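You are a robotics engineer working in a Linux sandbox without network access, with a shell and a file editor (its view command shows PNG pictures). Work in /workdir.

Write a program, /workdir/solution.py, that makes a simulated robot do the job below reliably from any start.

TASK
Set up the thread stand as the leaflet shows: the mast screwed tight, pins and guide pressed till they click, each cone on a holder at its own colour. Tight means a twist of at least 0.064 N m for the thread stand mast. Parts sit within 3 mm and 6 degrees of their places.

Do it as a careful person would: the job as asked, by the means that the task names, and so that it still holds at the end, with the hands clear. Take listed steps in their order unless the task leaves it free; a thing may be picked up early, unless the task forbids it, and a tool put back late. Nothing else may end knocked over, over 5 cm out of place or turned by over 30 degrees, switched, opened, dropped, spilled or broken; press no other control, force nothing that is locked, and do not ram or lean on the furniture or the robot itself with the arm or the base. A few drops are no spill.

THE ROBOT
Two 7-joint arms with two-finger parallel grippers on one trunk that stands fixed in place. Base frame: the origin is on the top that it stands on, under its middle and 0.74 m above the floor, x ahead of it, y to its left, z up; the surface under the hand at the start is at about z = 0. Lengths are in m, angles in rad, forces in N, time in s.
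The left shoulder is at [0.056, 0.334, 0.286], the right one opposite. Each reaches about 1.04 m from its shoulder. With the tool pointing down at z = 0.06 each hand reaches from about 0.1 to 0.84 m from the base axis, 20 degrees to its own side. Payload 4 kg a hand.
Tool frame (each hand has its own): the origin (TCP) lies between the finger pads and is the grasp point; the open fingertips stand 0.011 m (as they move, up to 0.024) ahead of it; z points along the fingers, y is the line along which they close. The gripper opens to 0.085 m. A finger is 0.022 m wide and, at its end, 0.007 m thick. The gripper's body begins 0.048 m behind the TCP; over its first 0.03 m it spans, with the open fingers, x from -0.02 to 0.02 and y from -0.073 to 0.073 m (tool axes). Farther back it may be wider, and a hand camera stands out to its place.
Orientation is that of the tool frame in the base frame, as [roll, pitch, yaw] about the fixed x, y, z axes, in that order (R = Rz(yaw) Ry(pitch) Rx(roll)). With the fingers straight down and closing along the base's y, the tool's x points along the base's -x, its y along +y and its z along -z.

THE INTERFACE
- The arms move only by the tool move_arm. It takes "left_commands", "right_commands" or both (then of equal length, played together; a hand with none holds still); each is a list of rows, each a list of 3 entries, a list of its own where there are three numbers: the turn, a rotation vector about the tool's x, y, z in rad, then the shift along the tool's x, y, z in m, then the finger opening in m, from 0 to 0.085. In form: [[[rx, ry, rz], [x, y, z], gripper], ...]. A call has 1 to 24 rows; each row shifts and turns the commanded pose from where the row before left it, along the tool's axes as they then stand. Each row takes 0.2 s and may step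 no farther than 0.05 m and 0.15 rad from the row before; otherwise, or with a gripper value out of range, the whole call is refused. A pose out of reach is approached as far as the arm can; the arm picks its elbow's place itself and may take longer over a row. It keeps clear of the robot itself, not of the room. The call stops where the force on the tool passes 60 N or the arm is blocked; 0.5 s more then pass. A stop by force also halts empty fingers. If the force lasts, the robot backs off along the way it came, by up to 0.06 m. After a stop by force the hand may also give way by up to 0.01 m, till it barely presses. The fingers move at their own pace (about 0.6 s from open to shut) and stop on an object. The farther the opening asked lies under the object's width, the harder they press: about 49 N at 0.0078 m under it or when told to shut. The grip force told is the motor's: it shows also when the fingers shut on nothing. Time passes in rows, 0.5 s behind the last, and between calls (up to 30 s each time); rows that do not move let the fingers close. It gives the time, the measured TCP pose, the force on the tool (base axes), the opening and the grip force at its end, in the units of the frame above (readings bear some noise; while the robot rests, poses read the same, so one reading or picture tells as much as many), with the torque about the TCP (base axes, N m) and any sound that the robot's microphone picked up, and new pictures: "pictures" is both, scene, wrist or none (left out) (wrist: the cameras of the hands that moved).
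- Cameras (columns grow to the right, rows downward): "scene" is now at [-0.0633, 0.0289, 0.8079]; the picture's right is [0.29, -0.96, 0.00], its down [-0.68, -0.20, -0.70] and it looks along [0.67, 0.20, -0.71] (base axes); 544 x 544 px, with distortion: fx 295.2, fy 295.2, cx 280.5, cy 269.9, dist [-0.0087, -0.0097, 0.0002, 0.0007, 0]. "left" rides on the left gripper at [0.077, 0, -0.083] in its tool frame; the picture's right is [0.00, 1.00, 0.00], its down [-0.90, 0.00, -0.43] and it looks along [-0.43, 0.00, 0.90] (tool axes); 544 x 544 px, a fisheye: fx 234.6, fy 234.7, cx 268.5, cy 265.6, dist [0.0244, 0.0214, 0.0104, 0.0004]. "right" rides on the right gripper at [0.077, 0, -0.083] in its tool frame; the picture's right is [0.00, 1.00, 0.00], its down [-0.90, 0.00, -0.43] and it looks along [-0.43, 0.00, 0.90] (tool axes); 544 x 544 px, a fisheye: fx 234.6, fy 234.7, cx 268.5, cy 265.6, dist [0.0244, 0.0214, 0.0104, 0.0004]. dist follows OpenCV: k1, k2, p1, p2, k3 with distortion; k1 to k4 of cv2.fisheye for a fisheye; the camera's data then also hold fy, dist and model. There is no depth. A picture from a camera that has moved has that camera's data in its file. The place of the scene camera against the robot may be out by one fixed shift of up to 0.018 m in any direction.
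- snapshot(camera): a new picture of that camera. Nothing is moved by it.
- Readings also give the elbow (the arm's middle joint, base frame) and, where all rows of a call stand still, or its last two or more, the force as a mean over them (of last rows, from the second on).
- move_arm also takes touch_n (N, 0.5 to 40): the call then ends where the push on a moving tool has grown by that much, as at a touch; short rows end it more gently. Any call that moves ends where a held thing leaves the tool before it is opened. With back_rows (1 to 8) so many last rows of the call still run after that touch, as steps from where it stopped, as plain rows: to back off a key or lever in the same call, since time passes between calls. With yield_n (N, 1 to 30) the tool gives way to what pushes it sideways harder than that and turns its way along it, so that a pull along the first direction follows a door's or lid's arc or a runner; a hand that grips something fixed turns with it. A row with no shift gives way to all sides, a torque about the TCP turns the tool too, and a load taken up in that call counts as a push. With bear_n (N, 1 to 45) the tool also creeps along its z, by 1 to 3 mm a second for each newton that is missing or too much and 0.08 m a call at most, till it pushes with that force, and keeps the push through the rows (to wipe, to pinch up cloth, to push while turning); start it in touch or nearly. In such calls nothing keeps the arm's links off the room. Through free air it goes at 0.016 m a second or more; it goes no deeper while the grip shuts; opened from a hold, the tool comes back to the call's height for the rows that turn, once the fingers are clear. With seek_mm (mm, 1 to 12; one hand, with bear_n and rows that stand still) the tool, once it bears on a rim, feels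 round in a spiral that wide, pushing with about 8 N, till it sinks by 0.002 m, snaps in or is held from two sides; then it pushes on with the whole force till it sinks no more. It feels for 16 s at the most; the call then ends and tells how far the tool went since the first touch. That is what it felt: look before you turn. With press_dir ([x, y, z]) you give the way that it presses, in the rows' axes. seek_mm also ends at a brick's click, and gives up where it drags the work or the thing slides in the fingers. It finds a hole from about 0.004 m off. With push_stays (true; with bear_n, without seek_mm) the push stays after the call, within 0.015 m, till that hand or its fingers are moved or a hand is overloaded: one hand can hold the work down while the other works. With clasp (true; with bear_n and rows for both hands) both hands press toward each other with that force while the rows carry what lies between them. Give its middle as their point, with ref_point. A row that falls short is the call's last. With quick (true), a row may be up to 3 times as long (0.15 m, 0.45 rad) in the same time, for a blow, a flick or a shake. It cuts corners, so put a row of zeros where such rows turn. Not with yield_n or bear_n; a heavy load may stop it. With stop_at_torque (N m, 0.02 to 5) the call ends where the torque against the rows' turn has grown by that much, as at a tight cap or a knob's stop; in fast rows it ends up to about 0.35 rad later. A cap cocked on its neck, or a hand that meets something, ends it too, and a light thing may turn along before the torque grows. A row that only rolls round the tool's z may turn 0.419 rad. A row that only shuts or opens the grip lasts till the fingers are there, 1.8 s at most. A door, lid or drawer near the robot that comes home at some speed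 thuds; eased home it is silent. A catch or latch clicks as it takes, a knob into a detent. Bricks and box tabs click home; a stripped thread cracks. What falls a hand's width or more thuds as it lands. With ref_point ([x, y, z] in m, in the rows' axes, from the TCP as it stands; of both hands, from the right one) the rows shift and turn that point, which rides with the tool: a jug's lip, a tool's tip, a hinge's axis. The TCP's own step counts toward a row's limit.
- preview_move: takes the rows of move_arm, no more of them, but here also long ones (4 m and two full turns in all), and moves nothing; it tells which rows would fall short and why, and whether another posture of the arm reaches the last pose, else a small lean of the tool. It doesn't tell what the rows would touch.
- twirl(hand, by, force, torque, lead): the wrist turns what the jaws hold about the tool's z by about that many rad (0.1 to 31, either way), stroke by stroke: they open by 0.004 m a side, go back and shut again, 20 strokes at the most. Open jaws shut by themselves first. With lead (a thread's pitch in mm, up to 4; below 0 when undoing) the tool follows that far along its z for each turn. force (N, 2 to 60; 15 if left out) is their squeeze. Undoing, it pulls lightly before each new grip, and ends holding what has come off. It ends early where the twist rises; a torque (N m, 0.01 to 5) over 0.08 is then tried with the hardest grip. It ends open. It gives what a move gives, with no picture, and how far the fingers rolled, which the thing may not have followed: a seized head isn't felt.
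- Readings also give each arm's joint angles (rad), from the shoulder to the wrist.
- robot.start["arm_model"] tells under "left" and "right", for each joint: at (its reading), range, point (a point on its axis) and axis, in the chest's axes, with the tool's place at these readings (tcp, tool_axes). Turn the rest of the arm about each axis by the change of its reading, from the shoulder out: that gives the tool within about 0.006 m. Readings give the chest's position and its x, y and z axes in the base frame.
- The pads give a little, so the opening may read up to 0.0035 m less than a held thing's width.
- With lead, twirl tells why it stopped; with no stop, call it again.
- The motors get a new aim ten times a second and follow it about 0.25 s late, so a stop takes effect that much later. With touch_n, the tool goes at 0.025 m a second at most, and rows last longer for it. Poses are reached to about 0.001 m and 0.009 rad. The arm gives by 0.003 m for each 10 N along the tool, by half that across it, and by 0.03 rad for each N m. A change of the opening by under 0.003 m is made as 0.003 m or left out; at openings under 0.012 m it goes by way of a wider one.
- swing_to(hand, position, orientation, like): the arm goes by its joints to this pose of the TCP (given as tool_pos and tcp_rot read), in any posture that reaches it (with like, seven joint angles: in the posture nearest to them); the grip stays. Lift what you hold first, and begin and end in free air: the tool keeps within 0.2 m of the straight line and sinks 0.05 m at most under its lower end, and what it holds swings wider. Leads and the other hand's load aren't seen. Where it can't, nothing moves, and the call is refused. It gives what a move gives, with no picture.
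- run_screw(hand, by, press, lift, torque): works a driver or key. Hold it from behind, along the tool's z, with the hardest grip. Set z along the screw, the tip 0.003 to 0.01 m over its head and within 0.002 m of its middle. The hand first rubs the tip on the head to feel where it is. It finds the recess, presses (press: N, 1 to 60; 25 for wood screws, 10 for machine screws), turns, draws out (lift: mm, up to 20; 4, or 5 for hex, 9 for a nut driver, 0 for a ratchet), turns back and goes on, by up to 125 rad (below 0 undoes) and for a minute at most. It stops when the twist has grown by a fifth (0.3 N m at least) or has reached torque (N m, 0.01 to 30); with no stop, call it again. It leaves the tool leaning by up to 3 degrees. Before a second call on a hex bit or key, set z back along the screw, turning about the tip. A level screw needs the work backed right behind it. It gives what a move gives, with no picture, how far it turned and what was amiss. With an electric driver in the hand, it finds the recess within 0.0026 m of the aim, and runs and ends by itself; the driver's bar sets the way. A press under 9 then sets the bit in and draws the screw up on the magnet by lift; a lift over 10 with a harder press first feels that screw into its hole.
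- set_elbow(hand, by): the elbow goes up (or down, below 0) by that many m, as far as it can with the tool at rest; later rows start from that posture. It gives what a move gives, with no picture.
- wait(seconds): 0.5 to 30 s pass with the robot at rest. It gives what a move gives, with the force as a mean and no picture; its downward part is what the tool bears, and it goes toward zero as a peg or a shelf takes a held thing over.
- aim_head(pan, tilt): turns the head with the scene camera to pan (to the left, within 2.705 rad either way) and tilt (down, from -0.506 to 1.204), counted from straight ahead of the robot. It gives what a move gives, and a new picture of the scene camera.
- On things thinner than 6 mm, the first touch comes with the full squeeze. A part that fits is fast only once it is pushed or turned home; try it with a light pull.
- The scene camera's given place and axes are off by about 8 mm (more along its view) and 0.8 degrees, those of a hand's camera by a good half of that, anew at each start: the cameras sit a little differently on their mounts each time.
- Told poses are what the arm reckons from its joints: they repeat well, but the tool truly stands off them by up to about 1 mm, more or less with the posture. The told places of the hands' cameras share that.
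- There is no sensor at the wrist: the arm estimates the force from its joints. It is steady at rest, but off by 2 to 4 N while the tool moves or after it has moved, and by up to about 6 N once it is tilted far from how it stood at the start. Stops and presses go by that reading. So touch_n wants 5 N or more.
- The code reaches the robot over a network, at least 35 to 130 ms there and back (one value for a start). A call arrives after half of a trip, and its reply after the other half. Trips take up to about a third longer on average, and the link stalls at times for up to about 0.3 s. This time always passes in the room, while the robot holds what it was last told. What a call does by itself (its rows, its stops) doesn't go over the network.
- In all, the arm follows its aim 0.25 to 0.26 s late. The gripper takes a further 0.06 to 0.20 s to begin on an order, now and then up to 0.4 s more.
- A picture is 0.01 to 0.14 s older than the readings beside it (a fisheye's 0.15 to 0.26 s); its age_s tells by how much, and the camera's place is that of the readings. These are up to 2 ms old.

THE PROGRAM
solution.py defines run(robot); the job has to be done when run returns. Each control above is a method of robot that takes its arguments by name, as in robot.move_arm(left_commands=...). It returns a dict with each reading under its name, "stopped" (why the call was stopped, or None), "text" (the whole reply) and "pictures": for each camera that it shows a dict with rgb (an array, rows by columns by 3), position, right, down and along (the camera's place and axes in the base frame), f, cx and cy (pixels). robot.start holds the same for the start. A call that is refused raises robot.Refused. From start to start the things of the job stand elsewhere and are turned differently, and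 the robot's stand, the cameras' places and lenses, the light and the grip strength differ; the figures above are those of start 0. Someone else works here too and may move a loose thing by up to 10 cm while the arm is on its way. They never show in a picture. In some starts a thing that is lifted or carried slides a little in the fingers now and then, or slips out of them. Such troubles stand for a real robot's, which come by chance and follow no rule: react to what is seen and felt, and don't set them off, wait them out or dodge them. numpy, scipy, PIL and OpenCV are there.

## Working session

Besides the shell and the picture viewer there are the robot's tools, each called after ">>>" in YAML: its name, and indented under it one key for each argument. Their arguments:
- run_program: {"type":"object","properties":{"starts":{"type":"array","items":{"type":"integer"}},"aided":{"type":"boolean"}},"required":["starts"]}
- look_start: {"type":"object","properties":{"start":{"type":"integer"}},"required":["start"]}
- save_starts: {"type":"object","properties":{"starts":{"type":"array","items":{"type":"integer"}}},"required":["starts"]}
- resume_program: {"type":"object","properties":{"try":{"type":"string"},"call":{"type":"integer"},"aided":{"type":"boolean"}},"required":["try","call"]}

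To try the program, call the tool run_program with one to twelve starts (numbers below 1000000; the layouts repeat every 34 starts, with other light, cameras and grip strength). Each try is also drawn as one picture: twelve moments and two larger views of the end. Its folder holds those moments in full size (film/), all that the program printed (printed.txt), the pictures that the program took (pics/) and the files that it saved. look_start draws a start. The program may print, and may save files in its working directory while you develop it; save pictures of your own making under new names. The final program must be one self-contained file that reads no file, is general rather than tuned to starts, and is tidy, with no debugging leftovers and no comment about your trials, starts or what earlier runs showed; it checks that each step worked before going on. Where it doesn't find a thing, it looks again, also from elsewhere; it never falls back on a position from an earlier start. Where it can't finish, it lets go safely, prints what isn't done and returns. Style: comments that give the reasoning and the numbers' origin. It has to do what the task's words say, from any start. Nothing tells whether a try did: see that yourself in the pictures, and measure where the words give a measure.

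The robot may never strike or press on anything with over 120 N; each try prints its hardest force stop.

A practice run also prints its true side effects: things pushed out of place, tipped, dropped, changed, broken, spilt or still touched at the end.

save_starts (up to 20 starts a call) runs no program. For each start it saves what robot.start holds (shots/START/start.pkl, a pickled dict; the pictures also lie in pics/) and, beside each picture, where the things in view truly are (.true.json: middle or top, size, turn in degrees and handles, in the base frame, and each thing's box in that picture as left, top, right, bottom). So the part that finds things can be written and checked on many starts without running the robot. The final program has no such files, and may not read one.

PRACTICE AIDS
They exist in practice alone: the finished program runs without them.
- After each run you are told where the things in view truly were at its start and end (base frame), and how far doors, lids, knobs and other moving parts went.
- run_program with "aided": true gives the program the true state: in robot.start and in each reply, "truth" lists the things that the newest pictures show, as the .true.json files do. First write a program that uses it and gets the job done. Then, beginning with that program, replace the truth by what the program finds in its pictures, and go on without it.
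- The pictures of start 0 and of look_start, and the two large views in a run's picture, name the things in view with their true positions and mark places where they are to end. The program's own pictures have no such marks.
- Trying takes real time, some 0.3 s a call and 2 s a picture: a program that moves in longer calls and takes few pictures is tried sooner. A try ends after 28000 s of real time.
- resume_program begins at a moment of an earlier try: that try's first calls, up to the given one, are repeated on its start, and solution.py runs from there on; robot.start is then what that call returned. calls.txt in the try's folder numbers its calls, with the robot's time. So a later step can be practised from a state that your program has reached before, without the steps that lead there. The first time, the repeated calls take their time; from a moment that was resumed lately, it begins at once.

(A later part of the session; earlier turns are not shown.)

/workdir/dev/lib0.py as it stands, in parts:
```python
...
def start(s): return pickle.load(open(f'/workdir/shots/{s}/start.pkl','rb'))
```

View /workdir/dev/a.png

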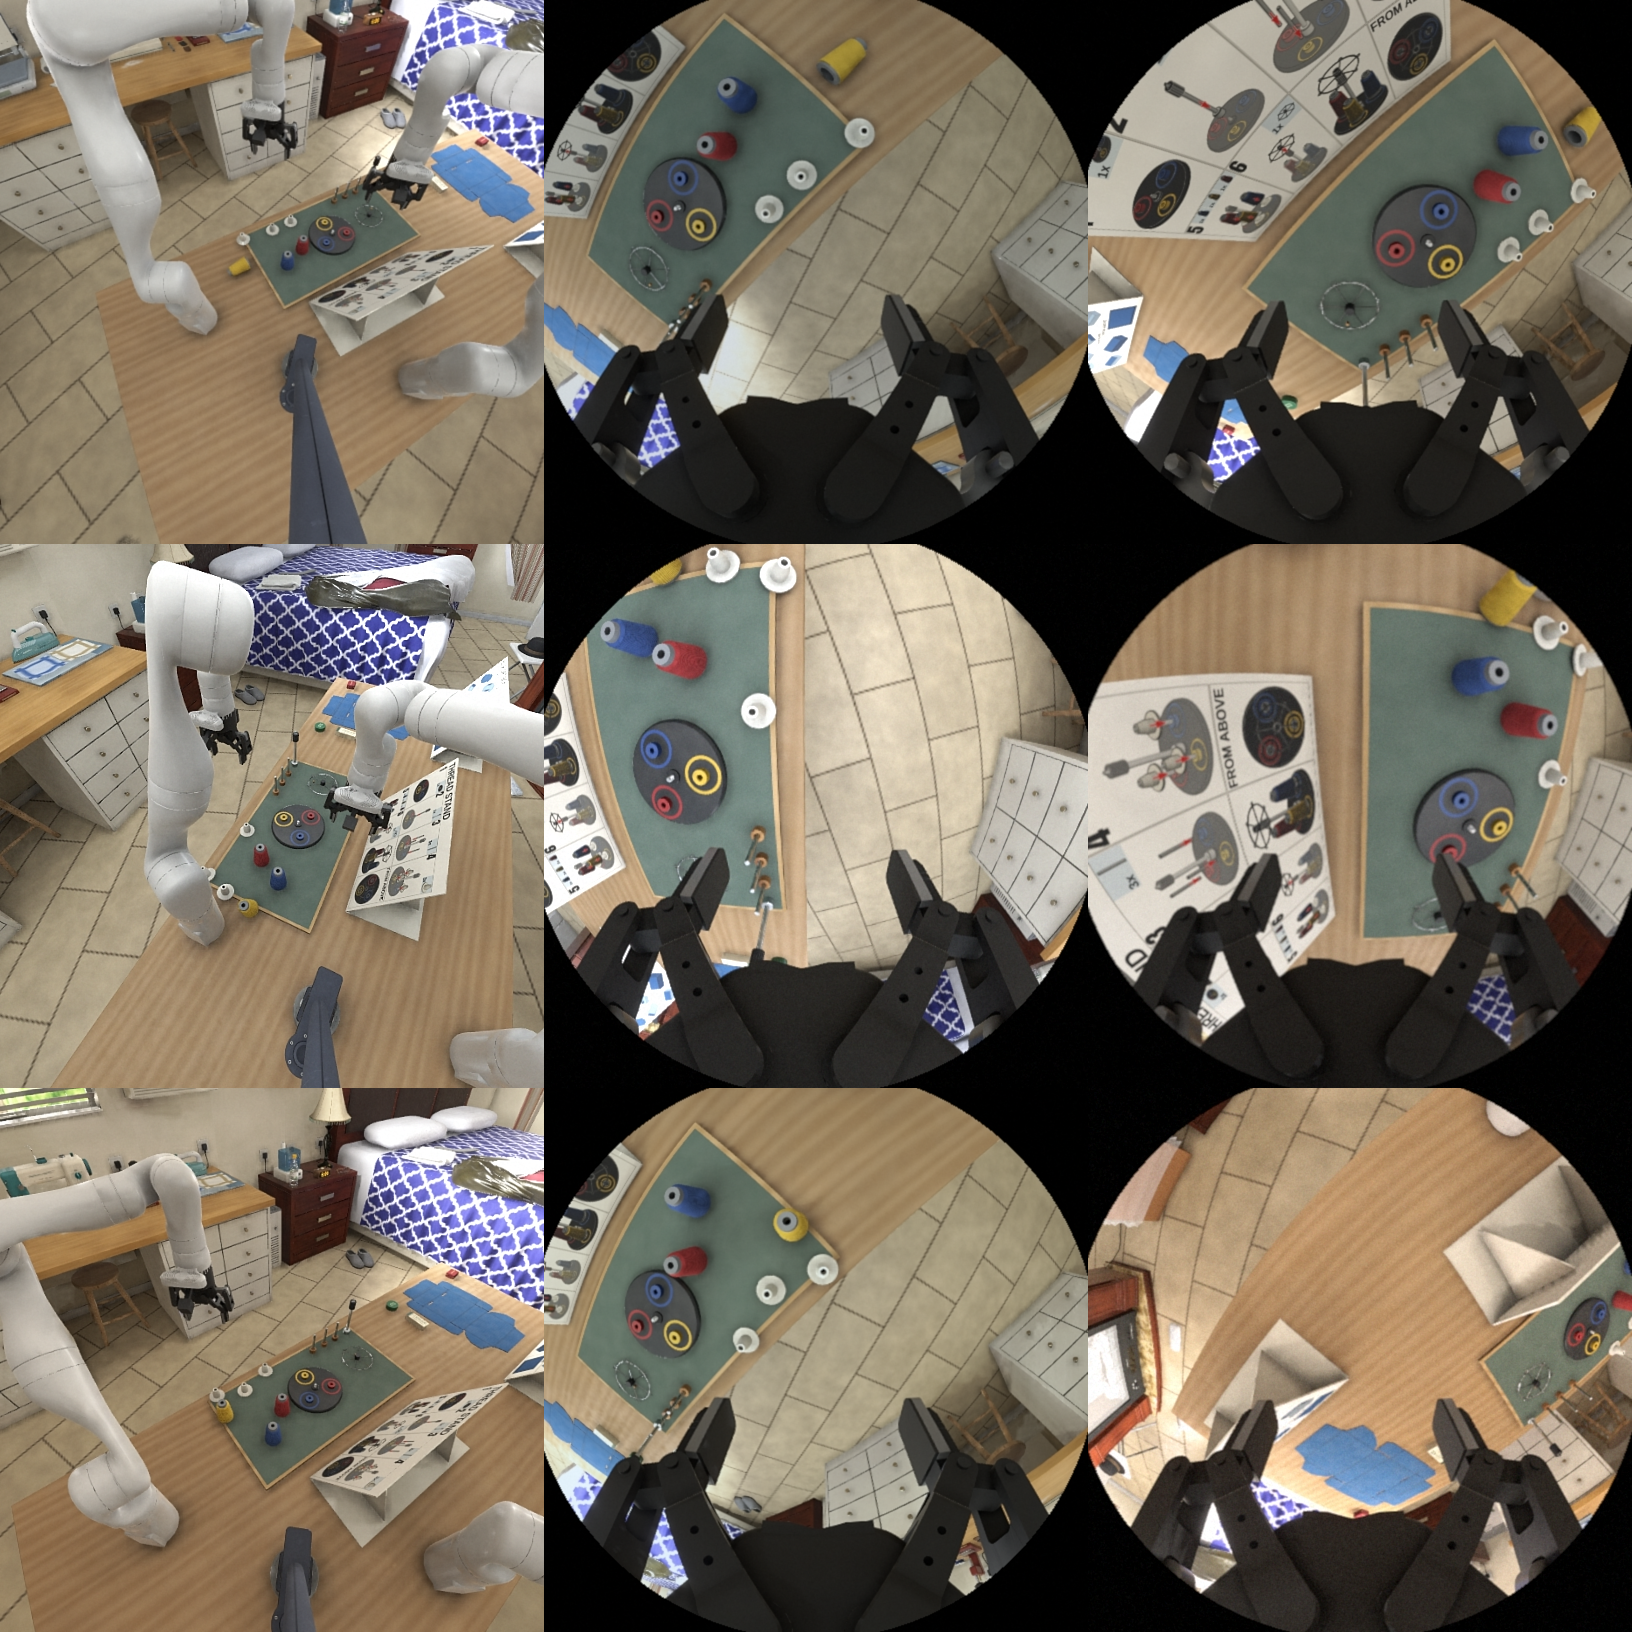

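```bash
cd /workdir; cat > dev/mot.py <<'E'
import numpy as np, cv2, pickle
from scipy.spatial.transform import Rotation as Rot
DOWN=np.diag([-1.,1.,-1.])
def Rz(a): return Rot.from_euler('z',a).as_matrix()
def unit(v): v=np.asarray(v,float); return v/np.linalg.norm(v)
CAM_P=np.array([0.077,0,-0.083]); CAM_A=unit([-0.43,0,0.903])
class M:
    def __init__(s,robot):
        s.r=robot; s.last=dict(robot.start); s.g={'left':.085,'right':.085}; s.n=0
        for h in s.g:
            if robot.start.get(h+'_finger_force',0)>3: s.g[h]=0.0
            else: s.g[h]=min(.085,robot.start.get(h+'_grip_width',.085))
    def pose(s,h): return np.array(s.last[h+'_tool_pos']),Rot.from_euler('xyz',s.last[h+'_tcp_rot']).as_matrix()
    def rows(s,h,p,R,g=None,step=.04,rstep=.14,n=1):
        p0,R0=s.pose(h); g=s.g[h] if g is None else g
        rv=Rot.from_matrix(R0.T@R).as_rotvec(); d=np.array(p)-p0
        n=max(n,int(np.ceil(np.linalg.norm(d)/step)),int(np.ceil(np.linalg.norm(rv)/rstep)))
        out=[];Rc=R0
        for i in range(n):
            out.append([(rv/n).tolist(),(Rc.T@d/n).tolist(),g]); Rc=Rc@Rot.from_rotvec(rv/n).as_matrix()
        return out
    def do(s,h,rows,**k):
        for i in range(0,len(rows),24):
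            r=s.r.move_arm(**{h+'_commands':rows[i:i+24]},**k); s.last.update(r); s.g[h]=rows[i:i+24][-1][2]
            if r['stopped']: print('STOP',r['stopped']); break
        return r
    def go(s,h,p,R=None,g=None,step=.04,n=1,**k):
        if R is None: R=s.pose(h)[1]
        r=s.do(h,s.rows(h,p,R,g,step,n=n),**k)
        q,Q=s.pose(h); print('go',h,np.round(p,4),'err',np.round((q-p)*1000,1),round(np.degrees(Rot.from_matrix(Q.T@R).magnitude()),2),'F',r[h+'_force'],'t',r['time_s'])
        return r
    def grip(s,h,g,**k):
        r=s.do(h,[[[0,0,0],[0,0,0],g]],**k); print('grip',g,r[h+'_grip_width'],r[h+'_finger_force']); return r
    def snap(s,h,name):
        r=s.r.snapshot(camera=h); pic=r['pictures'][h]; pic=dict(pic); pic['tool']=s.pose(h) if h!='scene' else None; pic['truth']=r.get('truth'); pic['grip']=s.last.get(h+'_grip_width')
        pickle.dump(pic,open(name+'.pkl','wb')); cv2.imwrite(name+'.png',pic['rgb'][:,:,::-1]); return r
def look_pose(target,direction,dist,up):
    "tool pose so that camera looks along direction at target; up = picture's up"
    a=unit(direction); dn=-np.array(up,float); dn=unit(dn-a*(dn@a)); rt=np.cross(dn,a)
    Cw=np.c_[rt,dn,a]; Ct=np.c_[[0,1,0],np.cross(CAM_A,[0,1,0]),CAM_A]
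    R=Cw@Ct.T
    return np.array(target)-a*dist-R@CAM_P,R
E
cat dev/mot.py > solution.py; cat >> solution.py <<'E'
def run(robot):
    m=M(robot)
    print(robot.start.get('truth'))
    # leaflet
    m.go('right',[.40,-.40,.40])
    n=np.array([np.cos(np.radians(48)),np.sin(np.radians(48)),0]); t=np.array([-n[1],n[0],0])
    c=np.array([.275,-.161,.133])
    m.go('left',[.45,.25,.35])
    for i,(du,dz) in enumerate([(0,0),(.11,0),(-.11,0)]):
        p,R=look_pose(c+t*du,-n*.6+np.array([0,0,-.8]),.27,-n)
        print(p,R)
        r=robot.preview_move(left_commands=m.rows('left',p,R,step=9,rstep=9)); print(r['text'])
        m.go('left',p,R)
        r=m.snap('left',f'leaf{i}')
    print(r['text']); print(r.keys())
    print(m.last['text'])
E
```

```text
(no output)
```

>>> run_program:
  starts: [0]
  aided: true

```text
start 0: the program ran to its end; ended at 11 s after 11 calls; force stops 0; side effects: none; picture: runs/004_start0/film.png
truly, at the start (base frame, m): thread stand foot middle [0.469, 0.041, 0.023], turned 156.0 degrees; cone holder middle [0.523, 0.225, 0.027], turned -39.0 degrees; red thread cone middle [0.407, 0.212, 0.048], turned 135.0 degrees; cone holder middle [0.449, 0.281, 0.027], turned 135.0 degrees; yellow thread cone middle [0.3, 0.281, 0.048], turned -49.0 degrees; cone holder middle [0.429, 0.374, 0.024], turned 74.0 degrees; blue thread cone middle [0.32, 0.188, 0.048], turned 135.0 degrees; thread stand mast middle [0.77, -0.032, 0.089], turned 135.0 degrees; spool pin middle [0.653, 0.084, 0.052], turned 135.0 degrees; spool pin middle [0.691, 0.047, 0.052], turned 135.0 degrees; spool pin middle [0.728, 0.009, 0.052], turned 135.0 degrees; thread guide middle [0.687, -0.086, 0.018], turned -109.0 degrees; thread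 stand leaflet middle [0.275, -0.161, 0.133], turned 138.0 degrees; thread stand project board middle [0.49, 0.062, 0.013], turned 135.0 degrees
truly, at the end (base frame, m): thread stand foot middle [0.469, 0.041, 0.023], turned 156.0 degrees; cone holder middle [0.523, 0.225, 0.027], turned -39.0 degrees; red thread cone middle [0.407, 0.212, 0.048], turned 135.0 degrees; cone holder middle [0.449, 0.281, 0.027], turned 135.0 degrees; yellow thread cone middle [0.3, 0.281, 0.048], turned -49.0 degrees; cone holder middle [0.429, 0.374, 0.024], turned 74.0 degrees; blue thread cone middle [0.32, 0.188, 0.048], turned 135.0 degrees; thread stand mast middle [0.77, -0.032, 0.089], turned 135.0 degrees; spool pin middle [0.653, 0.084, 0.052], turned 135.0 degrees; spool pin middle [0.691, 0.047, 0.052], turned 135.0 degrees; spool pin middle [0.728, 0.009, 0.052], turned 135.0 degrees; thread guide middle [0.687, -0.086, 0.018], turned -109.0 degrees; thread stand leaflet middle [0.275, -0.161, 0.133], turned 138.0 degrees; thread stand project board middle [0.49, 0.062, 0.013], turned 135.0 degrees
, 0.052], 'size': [0.008, 0.008, 0.085], 'yaw': 135.0, 'tilt': 0, 'foot_top_z': [0.009, 0.094]}, {'name': 'spool pin', 'centre': [0.728, 0.009, 0.052], 'size': [0.008, 0.008, 0.085], 'yaw': 135.0, 'tilt': 0, 'foot_top_z': [0.009, 0.094]}, {'name': 'thread guide', 'centre': [0.687, -0.086, 0.018], 'size': [0.109, 0.109, 0.019], 'yaw': -109.0, 'tilt': 0, 'foot_top_z': [0.008, 0.027]}, {'name': 'thread stand leaflet', 'centre': [0.275, -0.161, 0.133], 'size': [0.42, 0.193, 0.265], 'yaw': 138.0, 'tilt': 0, 'foot_top_z': [0.0, 0.265]}, {'name': 'thread stand project board', 'centre': [0.49, 0.062, 0.013], 'size': [0.6, 0.33, 0.025], 'yaw': 135.0, 'tilt': 0, 'foot_top_z': [0.0,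 0.025]}]
go right [ 0.4 -0.4  0.4] err [-1.5 -0.2  0.1] 0.0 F [1.8, 1.0, 0.2] t 3.4
go left [0.45 0.25 0.35] err [-0.6 -0.1  0.2] 0.13 F [0.4, -1.9, -0.8] t 4.6
[ 0.35813495 -0.06866928  0.24226469] [[-0.31069625 -0.74314483 -0.59262434]
 [-0.34506315  0.66913061 -0.65817601]
 [ 0.88566318  0.         -0.46432827]]
every row is in reach
go left [ 0.3581 -0.0687  0.2423] err [ 0.6  0.6 -0.7] 0.51 F [0.3, 2.1, -1.1] t 7.2
[0.27638902 0.00493508 0.24226469] [[-0.31069625 -0.74314483 -0.59262434]
 [-0.34506315  0.66913061 -0.65817601]
 [ 0.88566318  0.         -0.46432827]]
every row is in reach
go left [0.2764 0.0049 0.2423] err [-0.7  0.3  0.1] 0.64 F [1.5, 1.3, 0.2] t 8.6
[ 0.43988088 -0.14227365  0.24226469] [[-0.31069625 -0.74314483 -0.59262434]
 [-0.34506315  0.66913061 -0.65817601]
 [ 0.88566318  0.         -0.46432827]]
every row is in reach
go left [ 0.4399 -0.1423  0.2423] err [-0.7 -1.5 -1.3] 0.48 F [2.2, 1.7, -0.8] t 10.6
taken
dict_keys(['stopped', 'text', 'taken', 'truth', 'pictures'])
time_s: 10.6
left_tool_pos: [0.4392, -0.1438, 0.241]
left_tcp_rot: [3.136, -1.094, -2.304]
left_force: [2.2, 1.7, -0.8]
left_moment: [-0.23, 0.5, 0.14]
left_grip_width: 0.0853
left_finger_force: 0.0
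left_joint angles: [0.061, 1.206, -1.086, 1.052, -0.126, 1.281, 1.651]
left_elbow: [0.451, 0.315, 0.4412]
right_tool_pos: [0.3986, -0.4004, 0.4003]
right_tcp_rot: [-3.141, -0.002, -3.141]
right_force: [1.5, 0.9, 0.5]
right_moment: [-0.27, 0.22, 0.07]
right_grip_width: 0.0853
right_finger_force: 0.1
right_joint angles: [-1.22, 0.267, -1.323, 1.456, 0.26, 1.62, 3.06]
right_elbow: [0.0872, -0.4319, 0.6928]
left joints allow a turn about the tool's z of: [1.92, -5.236]
chest position: [0.0, 0.0001, 0.2859]
chest axes: [[1.0, -0.0001, 0.0], [0.0001, 1.0, 0.0], [0.0, 0.0, 1.0]]
head pan, tilt: [0.29, 0.794]
```

```bash
cd /workdir; ls runs/004_start0 runs/004_start0/*/; cat runs/004_start0/calls.txt; python3 -c "
import cv2,numpy as np
cv2.imwrite('dev/a.png',np.hstack([cv2.resize(cv2.imread(f'runs/004_start0/leaf{i}.png')[40:400,60:480],None,fx=1.7,fy=1.7,interpolation=cv2.INTER_CUBIC) for i in (2,0,1)]))"
```

```text
runs/004_start0:
calls.txt
film
film.png
leaf0.pkl
leaf0.png
leaf1.pkl
leaf1.png
leaf2.pkl
leaf2.png
pics
printed.txt
solution.py

runs/004_start0/film/:
00_0s.png
01_0s.png
02_0s.png
03_7s.png
04_7s.png
05_7s.png
06_7s.png
07_7s.png
08_7s.png
09_11s.png
10_11s.png
11_11s.png

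runs/004_start0/pics/:
000_left.json
000_left.png
000_right.json
000_right.png
000_scene.json
000_scene.png
006_left.json
006_left.png
009_left.json
009_left.png
012_left.json
012_left.png
1 3.4 s move_arm
2 4.6 s move_arm
3 4.6 s preview_move
4 7.2 s move_arm
5 7.3 s snapshot
6 7.4 s preview_move
7 8.6 s move_arm
8 8.6 s snapshot
9 8.7 s preview_move
10 10.6 s move_arm
11 10.7 s snapshot
```

View /workdir/dev/a.png

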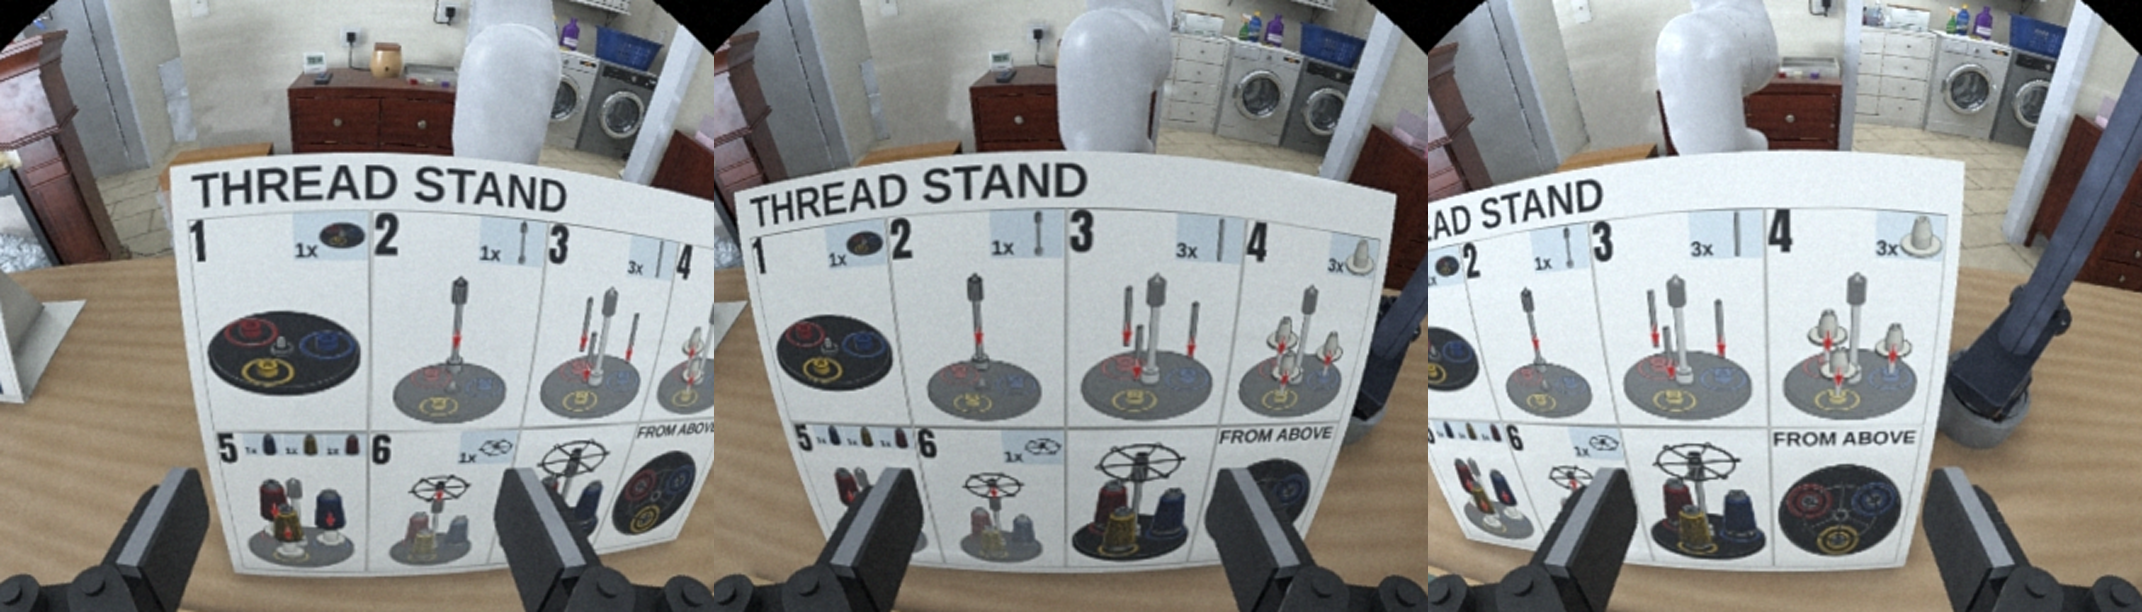

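```bash
cd /workdir; cat dev/mot.py > solution.py; cat >> solution.py <<'E'
def run(robot):
    m=M(robot)
    m.go('right',[.40,-.50,.40])
    def view(name,target,az,el,dist,shift=0.35,via=True):
        a=np.array([np.cos(np.radians(az))*np.cos(np.radians(el)),np.sin(np.radians(az))*np.cos(np.radians(el)),-np.sin(np.radians(el))])
        up=np.array([np.cos(np.radians(az))*np.sin(np.radians(el)),np.sin(np.radians(az))*np.sin(np.radians(el)),np.cos(np.radians(el))])
        cam=np.array(target)-a*dist
        a2=a*np.cos(shift)-up*np.sin(shift)
        p,R=look_pose(cam+a2*dist,a2,dist,up)
        print(name,p,R[:,2])
        q=m.pose('left')[0]
        if via:
            m.go('left',[q[0],q[1],.3])
            r=robot.swing_to(hand='left',position=[p[0],p[1],.3],orientation=Rot.from_matrix(R).as_euler('xyz').tolist()); m.last.update(r)
        m.go('left',p,R)
        m.snap('left',name)
    view('foot_top',[.469,.041,.03],0,88,.16)
    view('foot_side',[.469,.041,.025],-45,35,.19)
    view('guide_top',[.687,-.086,.02],-20,80,.15)
    view('guide_side',[.687,-.086,.02],-45,40,.16,0.2)
    view('mast_side',[.77,-.032,.09],-10,25,.17,0.1)
    view('mast_top',[.77,-.032,.165],-10,50,.15,0.2)
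    view('pin_side',[.653,.084,.05],-45,25,.16,0.1)
    view('holder_top',[.523,.225,.03],0,88,.15)
    view('holder_side',[.523,.225,.025],-90,25,.15,0.1)
    view('cone_top',[.32,.188,.087],0,88,.15)
    view('cone_side',[.3,.281,.05],-110,25,.17,0.1)
E
```

```text
(no output)
```

>>> run_program:
  starts: [0]

```text
start 0: the program crashed; ended at 17 s after 7 calls; force stops 0; side effects: none; picture: runs/005_start0/film.png
truly, at the start (base frame, m): thread stand foot middle [0.469, 0.041, 0.023], turned 156.0 degrees; cone holder middle [0.523, 0.225, 0.027], turned -39.0 degrees; red thread cone middle [0.407, 0.212, 0.048], turned 135.0 degrees; cone holder middle [0.449, 0.281, 0.027], turned 135.0 degrees; yellow thread cone middle [0.3, 0.281, 0.048], turned -49.0 degrees; cone holder middle [0.429, 0.374, 0.024], turned 74.0 degrees; blue thread cone middle [0.32, 0.188, 0.048], turned 135.0 degrees; thread stand mast middle [0.77, -0.032, 0.089], turned 135.0 degrees; spool pin middle [0.653, 0.084, 0.052], turned 135.0 degrees; spool pin middle [0.691, 0.047, 0.052], turned 135.0 degrees; spool pin middle [0.728, 0.009, 0.052], turned 135.0 degrees; thread guide middle [0.687, -0.086, 0.018], turned -109.0 degrees; thread stand leaflet middle [0.275, -0.161, 0.133], turned 138.0 degrees; thread stand project board middle [0.49, 0.062, 0.013], turned 135.0 degrees
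truly, at the end (base frame, m): thread stand foot middle [0.469, 0.041, 0.023], turned 156.0 degrees; cone holder middle [0.523, 0.225, 0.027], turned -39.0 degrees; red thread cone middle [0.407, 0.212, 0.048], turned 135.0 degrees; cone holder middle [0.449, 0.281, 0.027], turned 135.0 degrees; yellow thread cone middle [0.3, 0.281, 0.048], turned -49.0 degrees; cone holder middle [0.429, 0.374, 0.024], turned 74.0 degrees; blue thread cone middle [0.32, 0.188, 0.048], turned 135.0 degrees; thread stand mast middle [0.77, -0.032, 0.089], turned 135.0 degrees; spool pin middle [0.653, 0.084, 0.052], turned 135.0 degrees; spool pin middle [0.691, 0.047, 0.052], turned 135.0 degrees; spool pin middle [0.728, 0.009, 0.052], turned 135.0 degrees; thread guide middle [0.687, -0.086, 0.018], turned -109.0 degrees; thread stand project board middle [0.49, 0.062, 0.013], turned 135.0 degrees; thread stand leaflet middle [0.275, -0.161, 0.133], turned 138.0 degrees
go right [ 0.4 -0.5  0.4] err [-0.5  1.4  0.5] 0.13 F [0.5, -0.3, -0.1] t 4.2
foot_top [0.39776325 0.041      0.09766531] [ 0.1289656   0.         -0.99164907]
go left [0.4488 0.3063 0.3   ] err [0.5 0.1 0.5] 0.11 F [-0.3, -1.4, 0.0] t 5.2
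go left [0.3978 0.041  0.0977] err [-0.4  0.8  0.2] 0.12 F [-0.4, -0.7, 0.2] t 14.7
foot_side [0.38309655 0.12690345 0.02603709] [ 0.61488563 -0.61488563 -0.4937928 ]
go left [0.3974 0.0418 0.3   ] err [-0.2 -0.8  0.6] 0.11 F [0.6, -0.8, -1.1] t 16.8
Traceback (most recent call last):
  File "solution.py", line 60, in run
    view('foot_side',[.469,.041,.025],-45,35,.19)
    ~~~~^^^^^^^^^^^^^^^^^^^^^^^^^^^^^^^^^^^^^^^^^
  File "solution.py", line 56, in view
    r=robot.swing_to(hand='left',position=[p[0],p[1],.3],orientation=Rot.from_matrix(R).as_euler('xyz').tolist()); m.last.update(r)
Refused: it found no way there; nothing moved
```

```bash
cd /workdir; cat >> dev/mot.py <<'E'
def ori(az,tilt=0,spin=0):
    "tool leaning by tilt toward azimuth az (deg); spin 0: camera behind (looks along az)"
    return Rz(np.radians(az))@Rot.from_euler('y',-np.radians(tilt)).as_matrix()@Rz(np.radians(spin))@DOWN
E
cat dev/mot.py > solution.py; cat >> solution.py <<'E'
def run(robot):
    m=M(robot)
    m.go('right',[.40,-.50,.40])
    def view(name,target,az,tilt,off,h='left'):
        "target sits at off in the tool frame"
        R=ori(az,tilt); p=np.array(target)-R@np.array(off)
        q=m.pose(h)[0]
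        m.go(h,[q[0],q[1],.24])
        m.go(h,[p[0],p[1],.24],R)
        m.go(h,p,R)
        m.snap(h,name)
    view('foot_top',[.469,.041,.03],0,0,[.077,0,.045])
    view('foot_top2',[.469,.041,.03],-45,0,[.077,0,.045])
    view('foot_side',[.469,.041,.03],-45,20,[-.045,0,.06])
    view('guide_top',[.687,-.086,.02],-45,0,[.05,0,.05]) if 0 else None
    view('pin_side',[.653,.084,.05],-45,35,[-.01,0,.06])
    view('pin_top',[.653,.084,.094],-45,10,[.05,0,.03])
    view('holder_top',[.523,.225,.03],0,0,[.077,0,.08])
    view('holder_side',[.523,.225,.025],0,25,[-.035,0,.06]) if 0 else None
    view('holder_side',[.523,.225,.025],90,25,[-.02,0,.06])
    view('holder_tilt',[.429,.374,.024],0,0,[0,0,.06])
    view('cone_top',[.32,.188,.087],0,0,[.077,0,.025])
    view('cone_side',[.32,.188,.05],45,40,[-.01,0,.07])
    q=m.pose('left')[0]; m.go('left',[q[0],q[1],.3]); m.go('left',[.4,.4,.3],ori(0))
    m.go('right',[.5,-.1,.4])
    view('guide_top',[.687,-.086,.02],20,0,[.0,0,.05],'right')
    view('guide_side',[.687,-.086,.02],20,25,[-.03,0,.07],'right')
    view('mast_side',[.77,-.032,.1],20,40,[-.03,0,.05],'right')
    view('mast_top',[.77,-.032,.169],20,25,[.0,0,.035],'right')
    r=robot.aim_head(pan=0.,tilt=.7); cv2.imwrite('scene1.png',r['pictures']['scene']['rgb'][:,:,::-1])
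    m.go('left',[.55,.12,.3],ori(-20))
    m.snap('left','other')
E
```

```text
(no output)
```

>>> run_program:
  starts: [0]
  aided: true

```text
start 0: the program ran to its end; ended at 93 s after 63 calls; force stops 0; side effects: none; picture: runs/006_start0/film.png
truly, at the start (base frame, m): thread stand foot middle [0.469, 0.041, 0.023], turned 156.0 degrees; cone holder middle [0.523, 0.225, 0.027], turned -39.0 degrees; red thread cone middle [0.407, 0.212, 0.048], turned 135.0 degrees; cone holder middle [0.449, 0.281, 0.027], turned 135.0 degrees; yellow thread cone middle [0.3, 0.281, 0.048], turned -49.0 degrees; cone holder middle [0.429, 0.374, 0.024], turned 74.0 degrees; blue thread cone middle [0.32, 0.188, 0.048], turned 135.0 degrees; thread stand mast middle [0.77, -0.032, 0.089], turned 135.0 degrees; spool pin middle [0.653, 0.084, 0.052], turned 135.0 degrees; spool pin middle [0.691, 0.047, 0.052], turned 135.0 degrees; spool pin middle [0.728, 0.009, 0.052], turned 135.0 degrees; thread guide middle [0.687, -0.086, 0.018], turned -109.0 degrees; thread stand leaflet middle [0.275, -0.161, 0.133], turned 138.0 degrees; thread stand project board middle [0.49, 0.062, 0.013], turned 135.0 degrees
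truly, at the end (base frame, m): thread stand foot middle [0.469, 0.041, 0.023], turned 156.0 degrees; cone holder middle [0.523, 0.225, 0.027], turned -39.0 degrees; red thread cone middle [0.407, 0.212, 0.048], turned 135.0 degrees; cone holder middle [0.449, 0.281, 0.027], turned 135.0 degrees; yellow thread cone middle [0.3, 0.281, 0.048], turned -49.0 degrees; cone holder middle [0.429, 0.374, 0.024], turned 74.0 degrees; blue thread cone middle [0.32, 0.188, 0.048], turned 135.0 degrees; thread stand mast middle [0.77, -0.032, 0.089], turned 135.0 degrees; spool pin middle [0.653, 0.084, 0.052], turned 135.0 degrees; spool pin middle [0.691, 0.047, 0.052], turned 135.0 degrees; spool pin middle [0.728, 0.009, 0.052], turned 135.0 degrees; thread guide middle [0.687, -0.086, 0.018], turned -109.0 degrees; thread stand project board middle [0.49, 0.062, 0.013], turned 135.0 degrees; balm tin middle [0.958, -0.237, 0.01], turned 127.0 degrees; cologne carton middle [0.873, -0.322, 0.012], turned -139.0 degrees; blue gift box right front ear middle [0.984, -0.334, 0.002], turned to -0.0 degrees (shut 90.0, open 0.0)
truly, parts that move: blue gift box right front ear turns from 90 (shut) to 0 (open) degrees: -0 at the start, -0 to -0 on the way, -0 at the end
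, -1.6] t 30.4
go left [0.6   0.225 0.24 ] err [ 0.1  0.5 -0.2] 0.25 F [1.0, -1.0, -0.7] t 32.4
go left [0.6   0.225 0.11 ] err [-0.2  0.  -1.1] 0.24 F [0.3, -2.0, 0.8] t 33.8
go left [0.5998 0.225  0.24  ] err [0.1 0.2 1.5] 0.11 F [-0.9, -0.3, -0.5] t 35.2
go left [0.523  0.1815 0.24  ] err [-0.1 -0.2 -0.2] 0.44 F [-0.1, -0.8, 0.4] t 38.2
go left [0.523  0.1815 0.0709] err [-1.  -1.  -0.7] 0.45 F [-0.5, -2.1, 2.3] t 39.8
go left [0.522  0.1805 0.24  ] err [-1.3  0.9  0.5] 0.26 F [-0.6, -1.1, 0.9] t 41.5
go left [0.429 0.374 0.24 ] err [0.7 0.  0. ] 0.24 F [1.0, -0.7, -1.1] t 44.5
go left [0.429 0.374 0.084] err [1.4 0.5 0. ] 0.24 F [-0.9, 0.0, 1.0] t 46.6
go left [0.4304 0.3745 0.24  ] err [-0.8 -0.3 -0.7] 0.0 F [1.5, -0.3, 0.0] t 48.8
go left [0.397 0.188 0.24 ] err [1.8 1.7 0.5] 0.3 F [0.6, 0.0, 0.0] t 51.2
go left [0.397 0.188 0.112] err [ 0.1 -1.6  1. ] 0.4 F [-0.4, -1.5, -0.1] t 53.3
go left [0.3971 0.1864 0.24  ] err [-0.2  0.3 -0.6] 0.14 F [0.2, -1.8, 0.6] t 55.0
go left [0.2828 0.1508 0.24  ] err [ 0.  -0.6 -0.2] 0.24 F [0.7, -0.7, 0.9] t 57.3
go left [0.2828 0.1508 0.0972] err [-1.7 -0.2  0. ] 0.41 F [-0.1, 1.0, 2.2] t 58.7
go left [0.2811 0.1506 0.3   ] err [0.5 1.3 0.5] 0.19 F [1.1, -0.1, 2.2] t 60.7
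go left [0.4 0.4 0.3] err [ 0.8 -1.4 -0.1] 0.27 F [-1.5, -0.8, 0.8] t 64.5
go right [ 0.5 -0.1  0.4] err [ 0.9  1.6 -0.2] 0.18 F [-0.3, 1.4, -1.0] t 67.3
go right [ 0.5009 -0.0984  0.24  ] err [ 0.5 -1.8  1.2] 0.27 F [-0.6, 0.9, -0.3] t 69.4
go right [ 0.687 -0.086  0.24 ] err [-0.1  0.  -1. ] 0.2 F [0.6, 0.9, -0.1] t 71.5
go right [ 0.687 -0.086  0.07 ] err [ 0.3 -0.4  1. ] 0.15 F [0.7, 0.4, 0.0] t 73.1
go right [ 0.6873 -0.0864  0.24  ] err [-1.2 -0.7 -0.3] 0.24 F [0.9, -0.1, -0.2] t 74.8
go right [ 0.6337 -0.1054  0.24  ] err [0.2 0.2 0.3] 0.22 F [-0.5, 1.7, -0.5] t 76.6
go right [ 0.6337 -0.1054  0.0708] err [-1.6  0.3 -1.1] 0.08 F [1.0, -0.4, -0.4] t 78.3
go right [ 0.6321 -0.1051  0.24  ] err [1.8 0.  0.1] 0.0 F [-0.8, -0.3, -1.2] t 80.8
go right [ 0.7182 -0.0509  0.24  ] err [ 0.1 -0.5  0.7] 0.17 F [0.9, 0.6, -0.7] t 82.7
go right [ 0.7182 -0.0509  0.119 ] err [-0.6 -0.1 -0.1] 0.41 F [0.4, -1.0, -0.3] t 84.1
go right [ 0.7176 -0.051   0.24  ] err [ 0.5  0.4 -1.5] 0.06 F [1.3, -0.2, -0.6] t 86.3
go right [ 0.7561 -0.0371  0.24  ] err [-0.2 -0.6  1.5] 0.35 F [0.3, 0.6, -0.5] t 88.3
go right [ 0.7561 -0.0371  0.2007] err [-0.2 -0.2  0.2] 0.19 F [0.4, 0.6, 0.4] t 89.3
go left [0.55 0.12 0.3 ] err [-0.6 -0.5 -0.8] 0.31 F [-0.7, -0.4, 0.9] t 93.0
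```

```bash
cd /workdir; cat > dev/mont.py <<'E'
import sys,cv2,numpy as np,os
# usage: mont.py out cols scale x0 y0 x1 y1 files...
out,cols,sc=sys.argv[1],int(sys.argv[2]),float(sys.argv[3]);x0,y0,x1,y1=map(int,sys.argv[4:8])
ims=[]
for f in sys.argv[8:]:
    im=cv2.resize(cv2.imread(f)[y0:y1,x0:x1],None,fx=sc,fy=sc,interpolation=cv2.INTER_CUBIC if sc>1 else cv2.INTER_AREA); cv2.putText(im,os.path.basename(f)[:-4],(3,14),0,.5,(255,0,255),1); ims.append(im)
while len(ims)%cols: ims.append(ims[0]*0)
cv2.imwrite(out,np.vstack([np.hstack(ims[i:i+cols]) for i in range(0,len(ims),cols)]))
E
cd runs/006_start0; python3 ../../dev/mont.py ../../dev/a.png 4 1.25 80 30 460 430 foot_top.png foot_side.png pin_side.png pin_top.png holder_top.png holder_side.png cone_top.png cone_side.png guide_top.png guide_side.png mast_side.png mast_top.png
```

```text
(no output)
```

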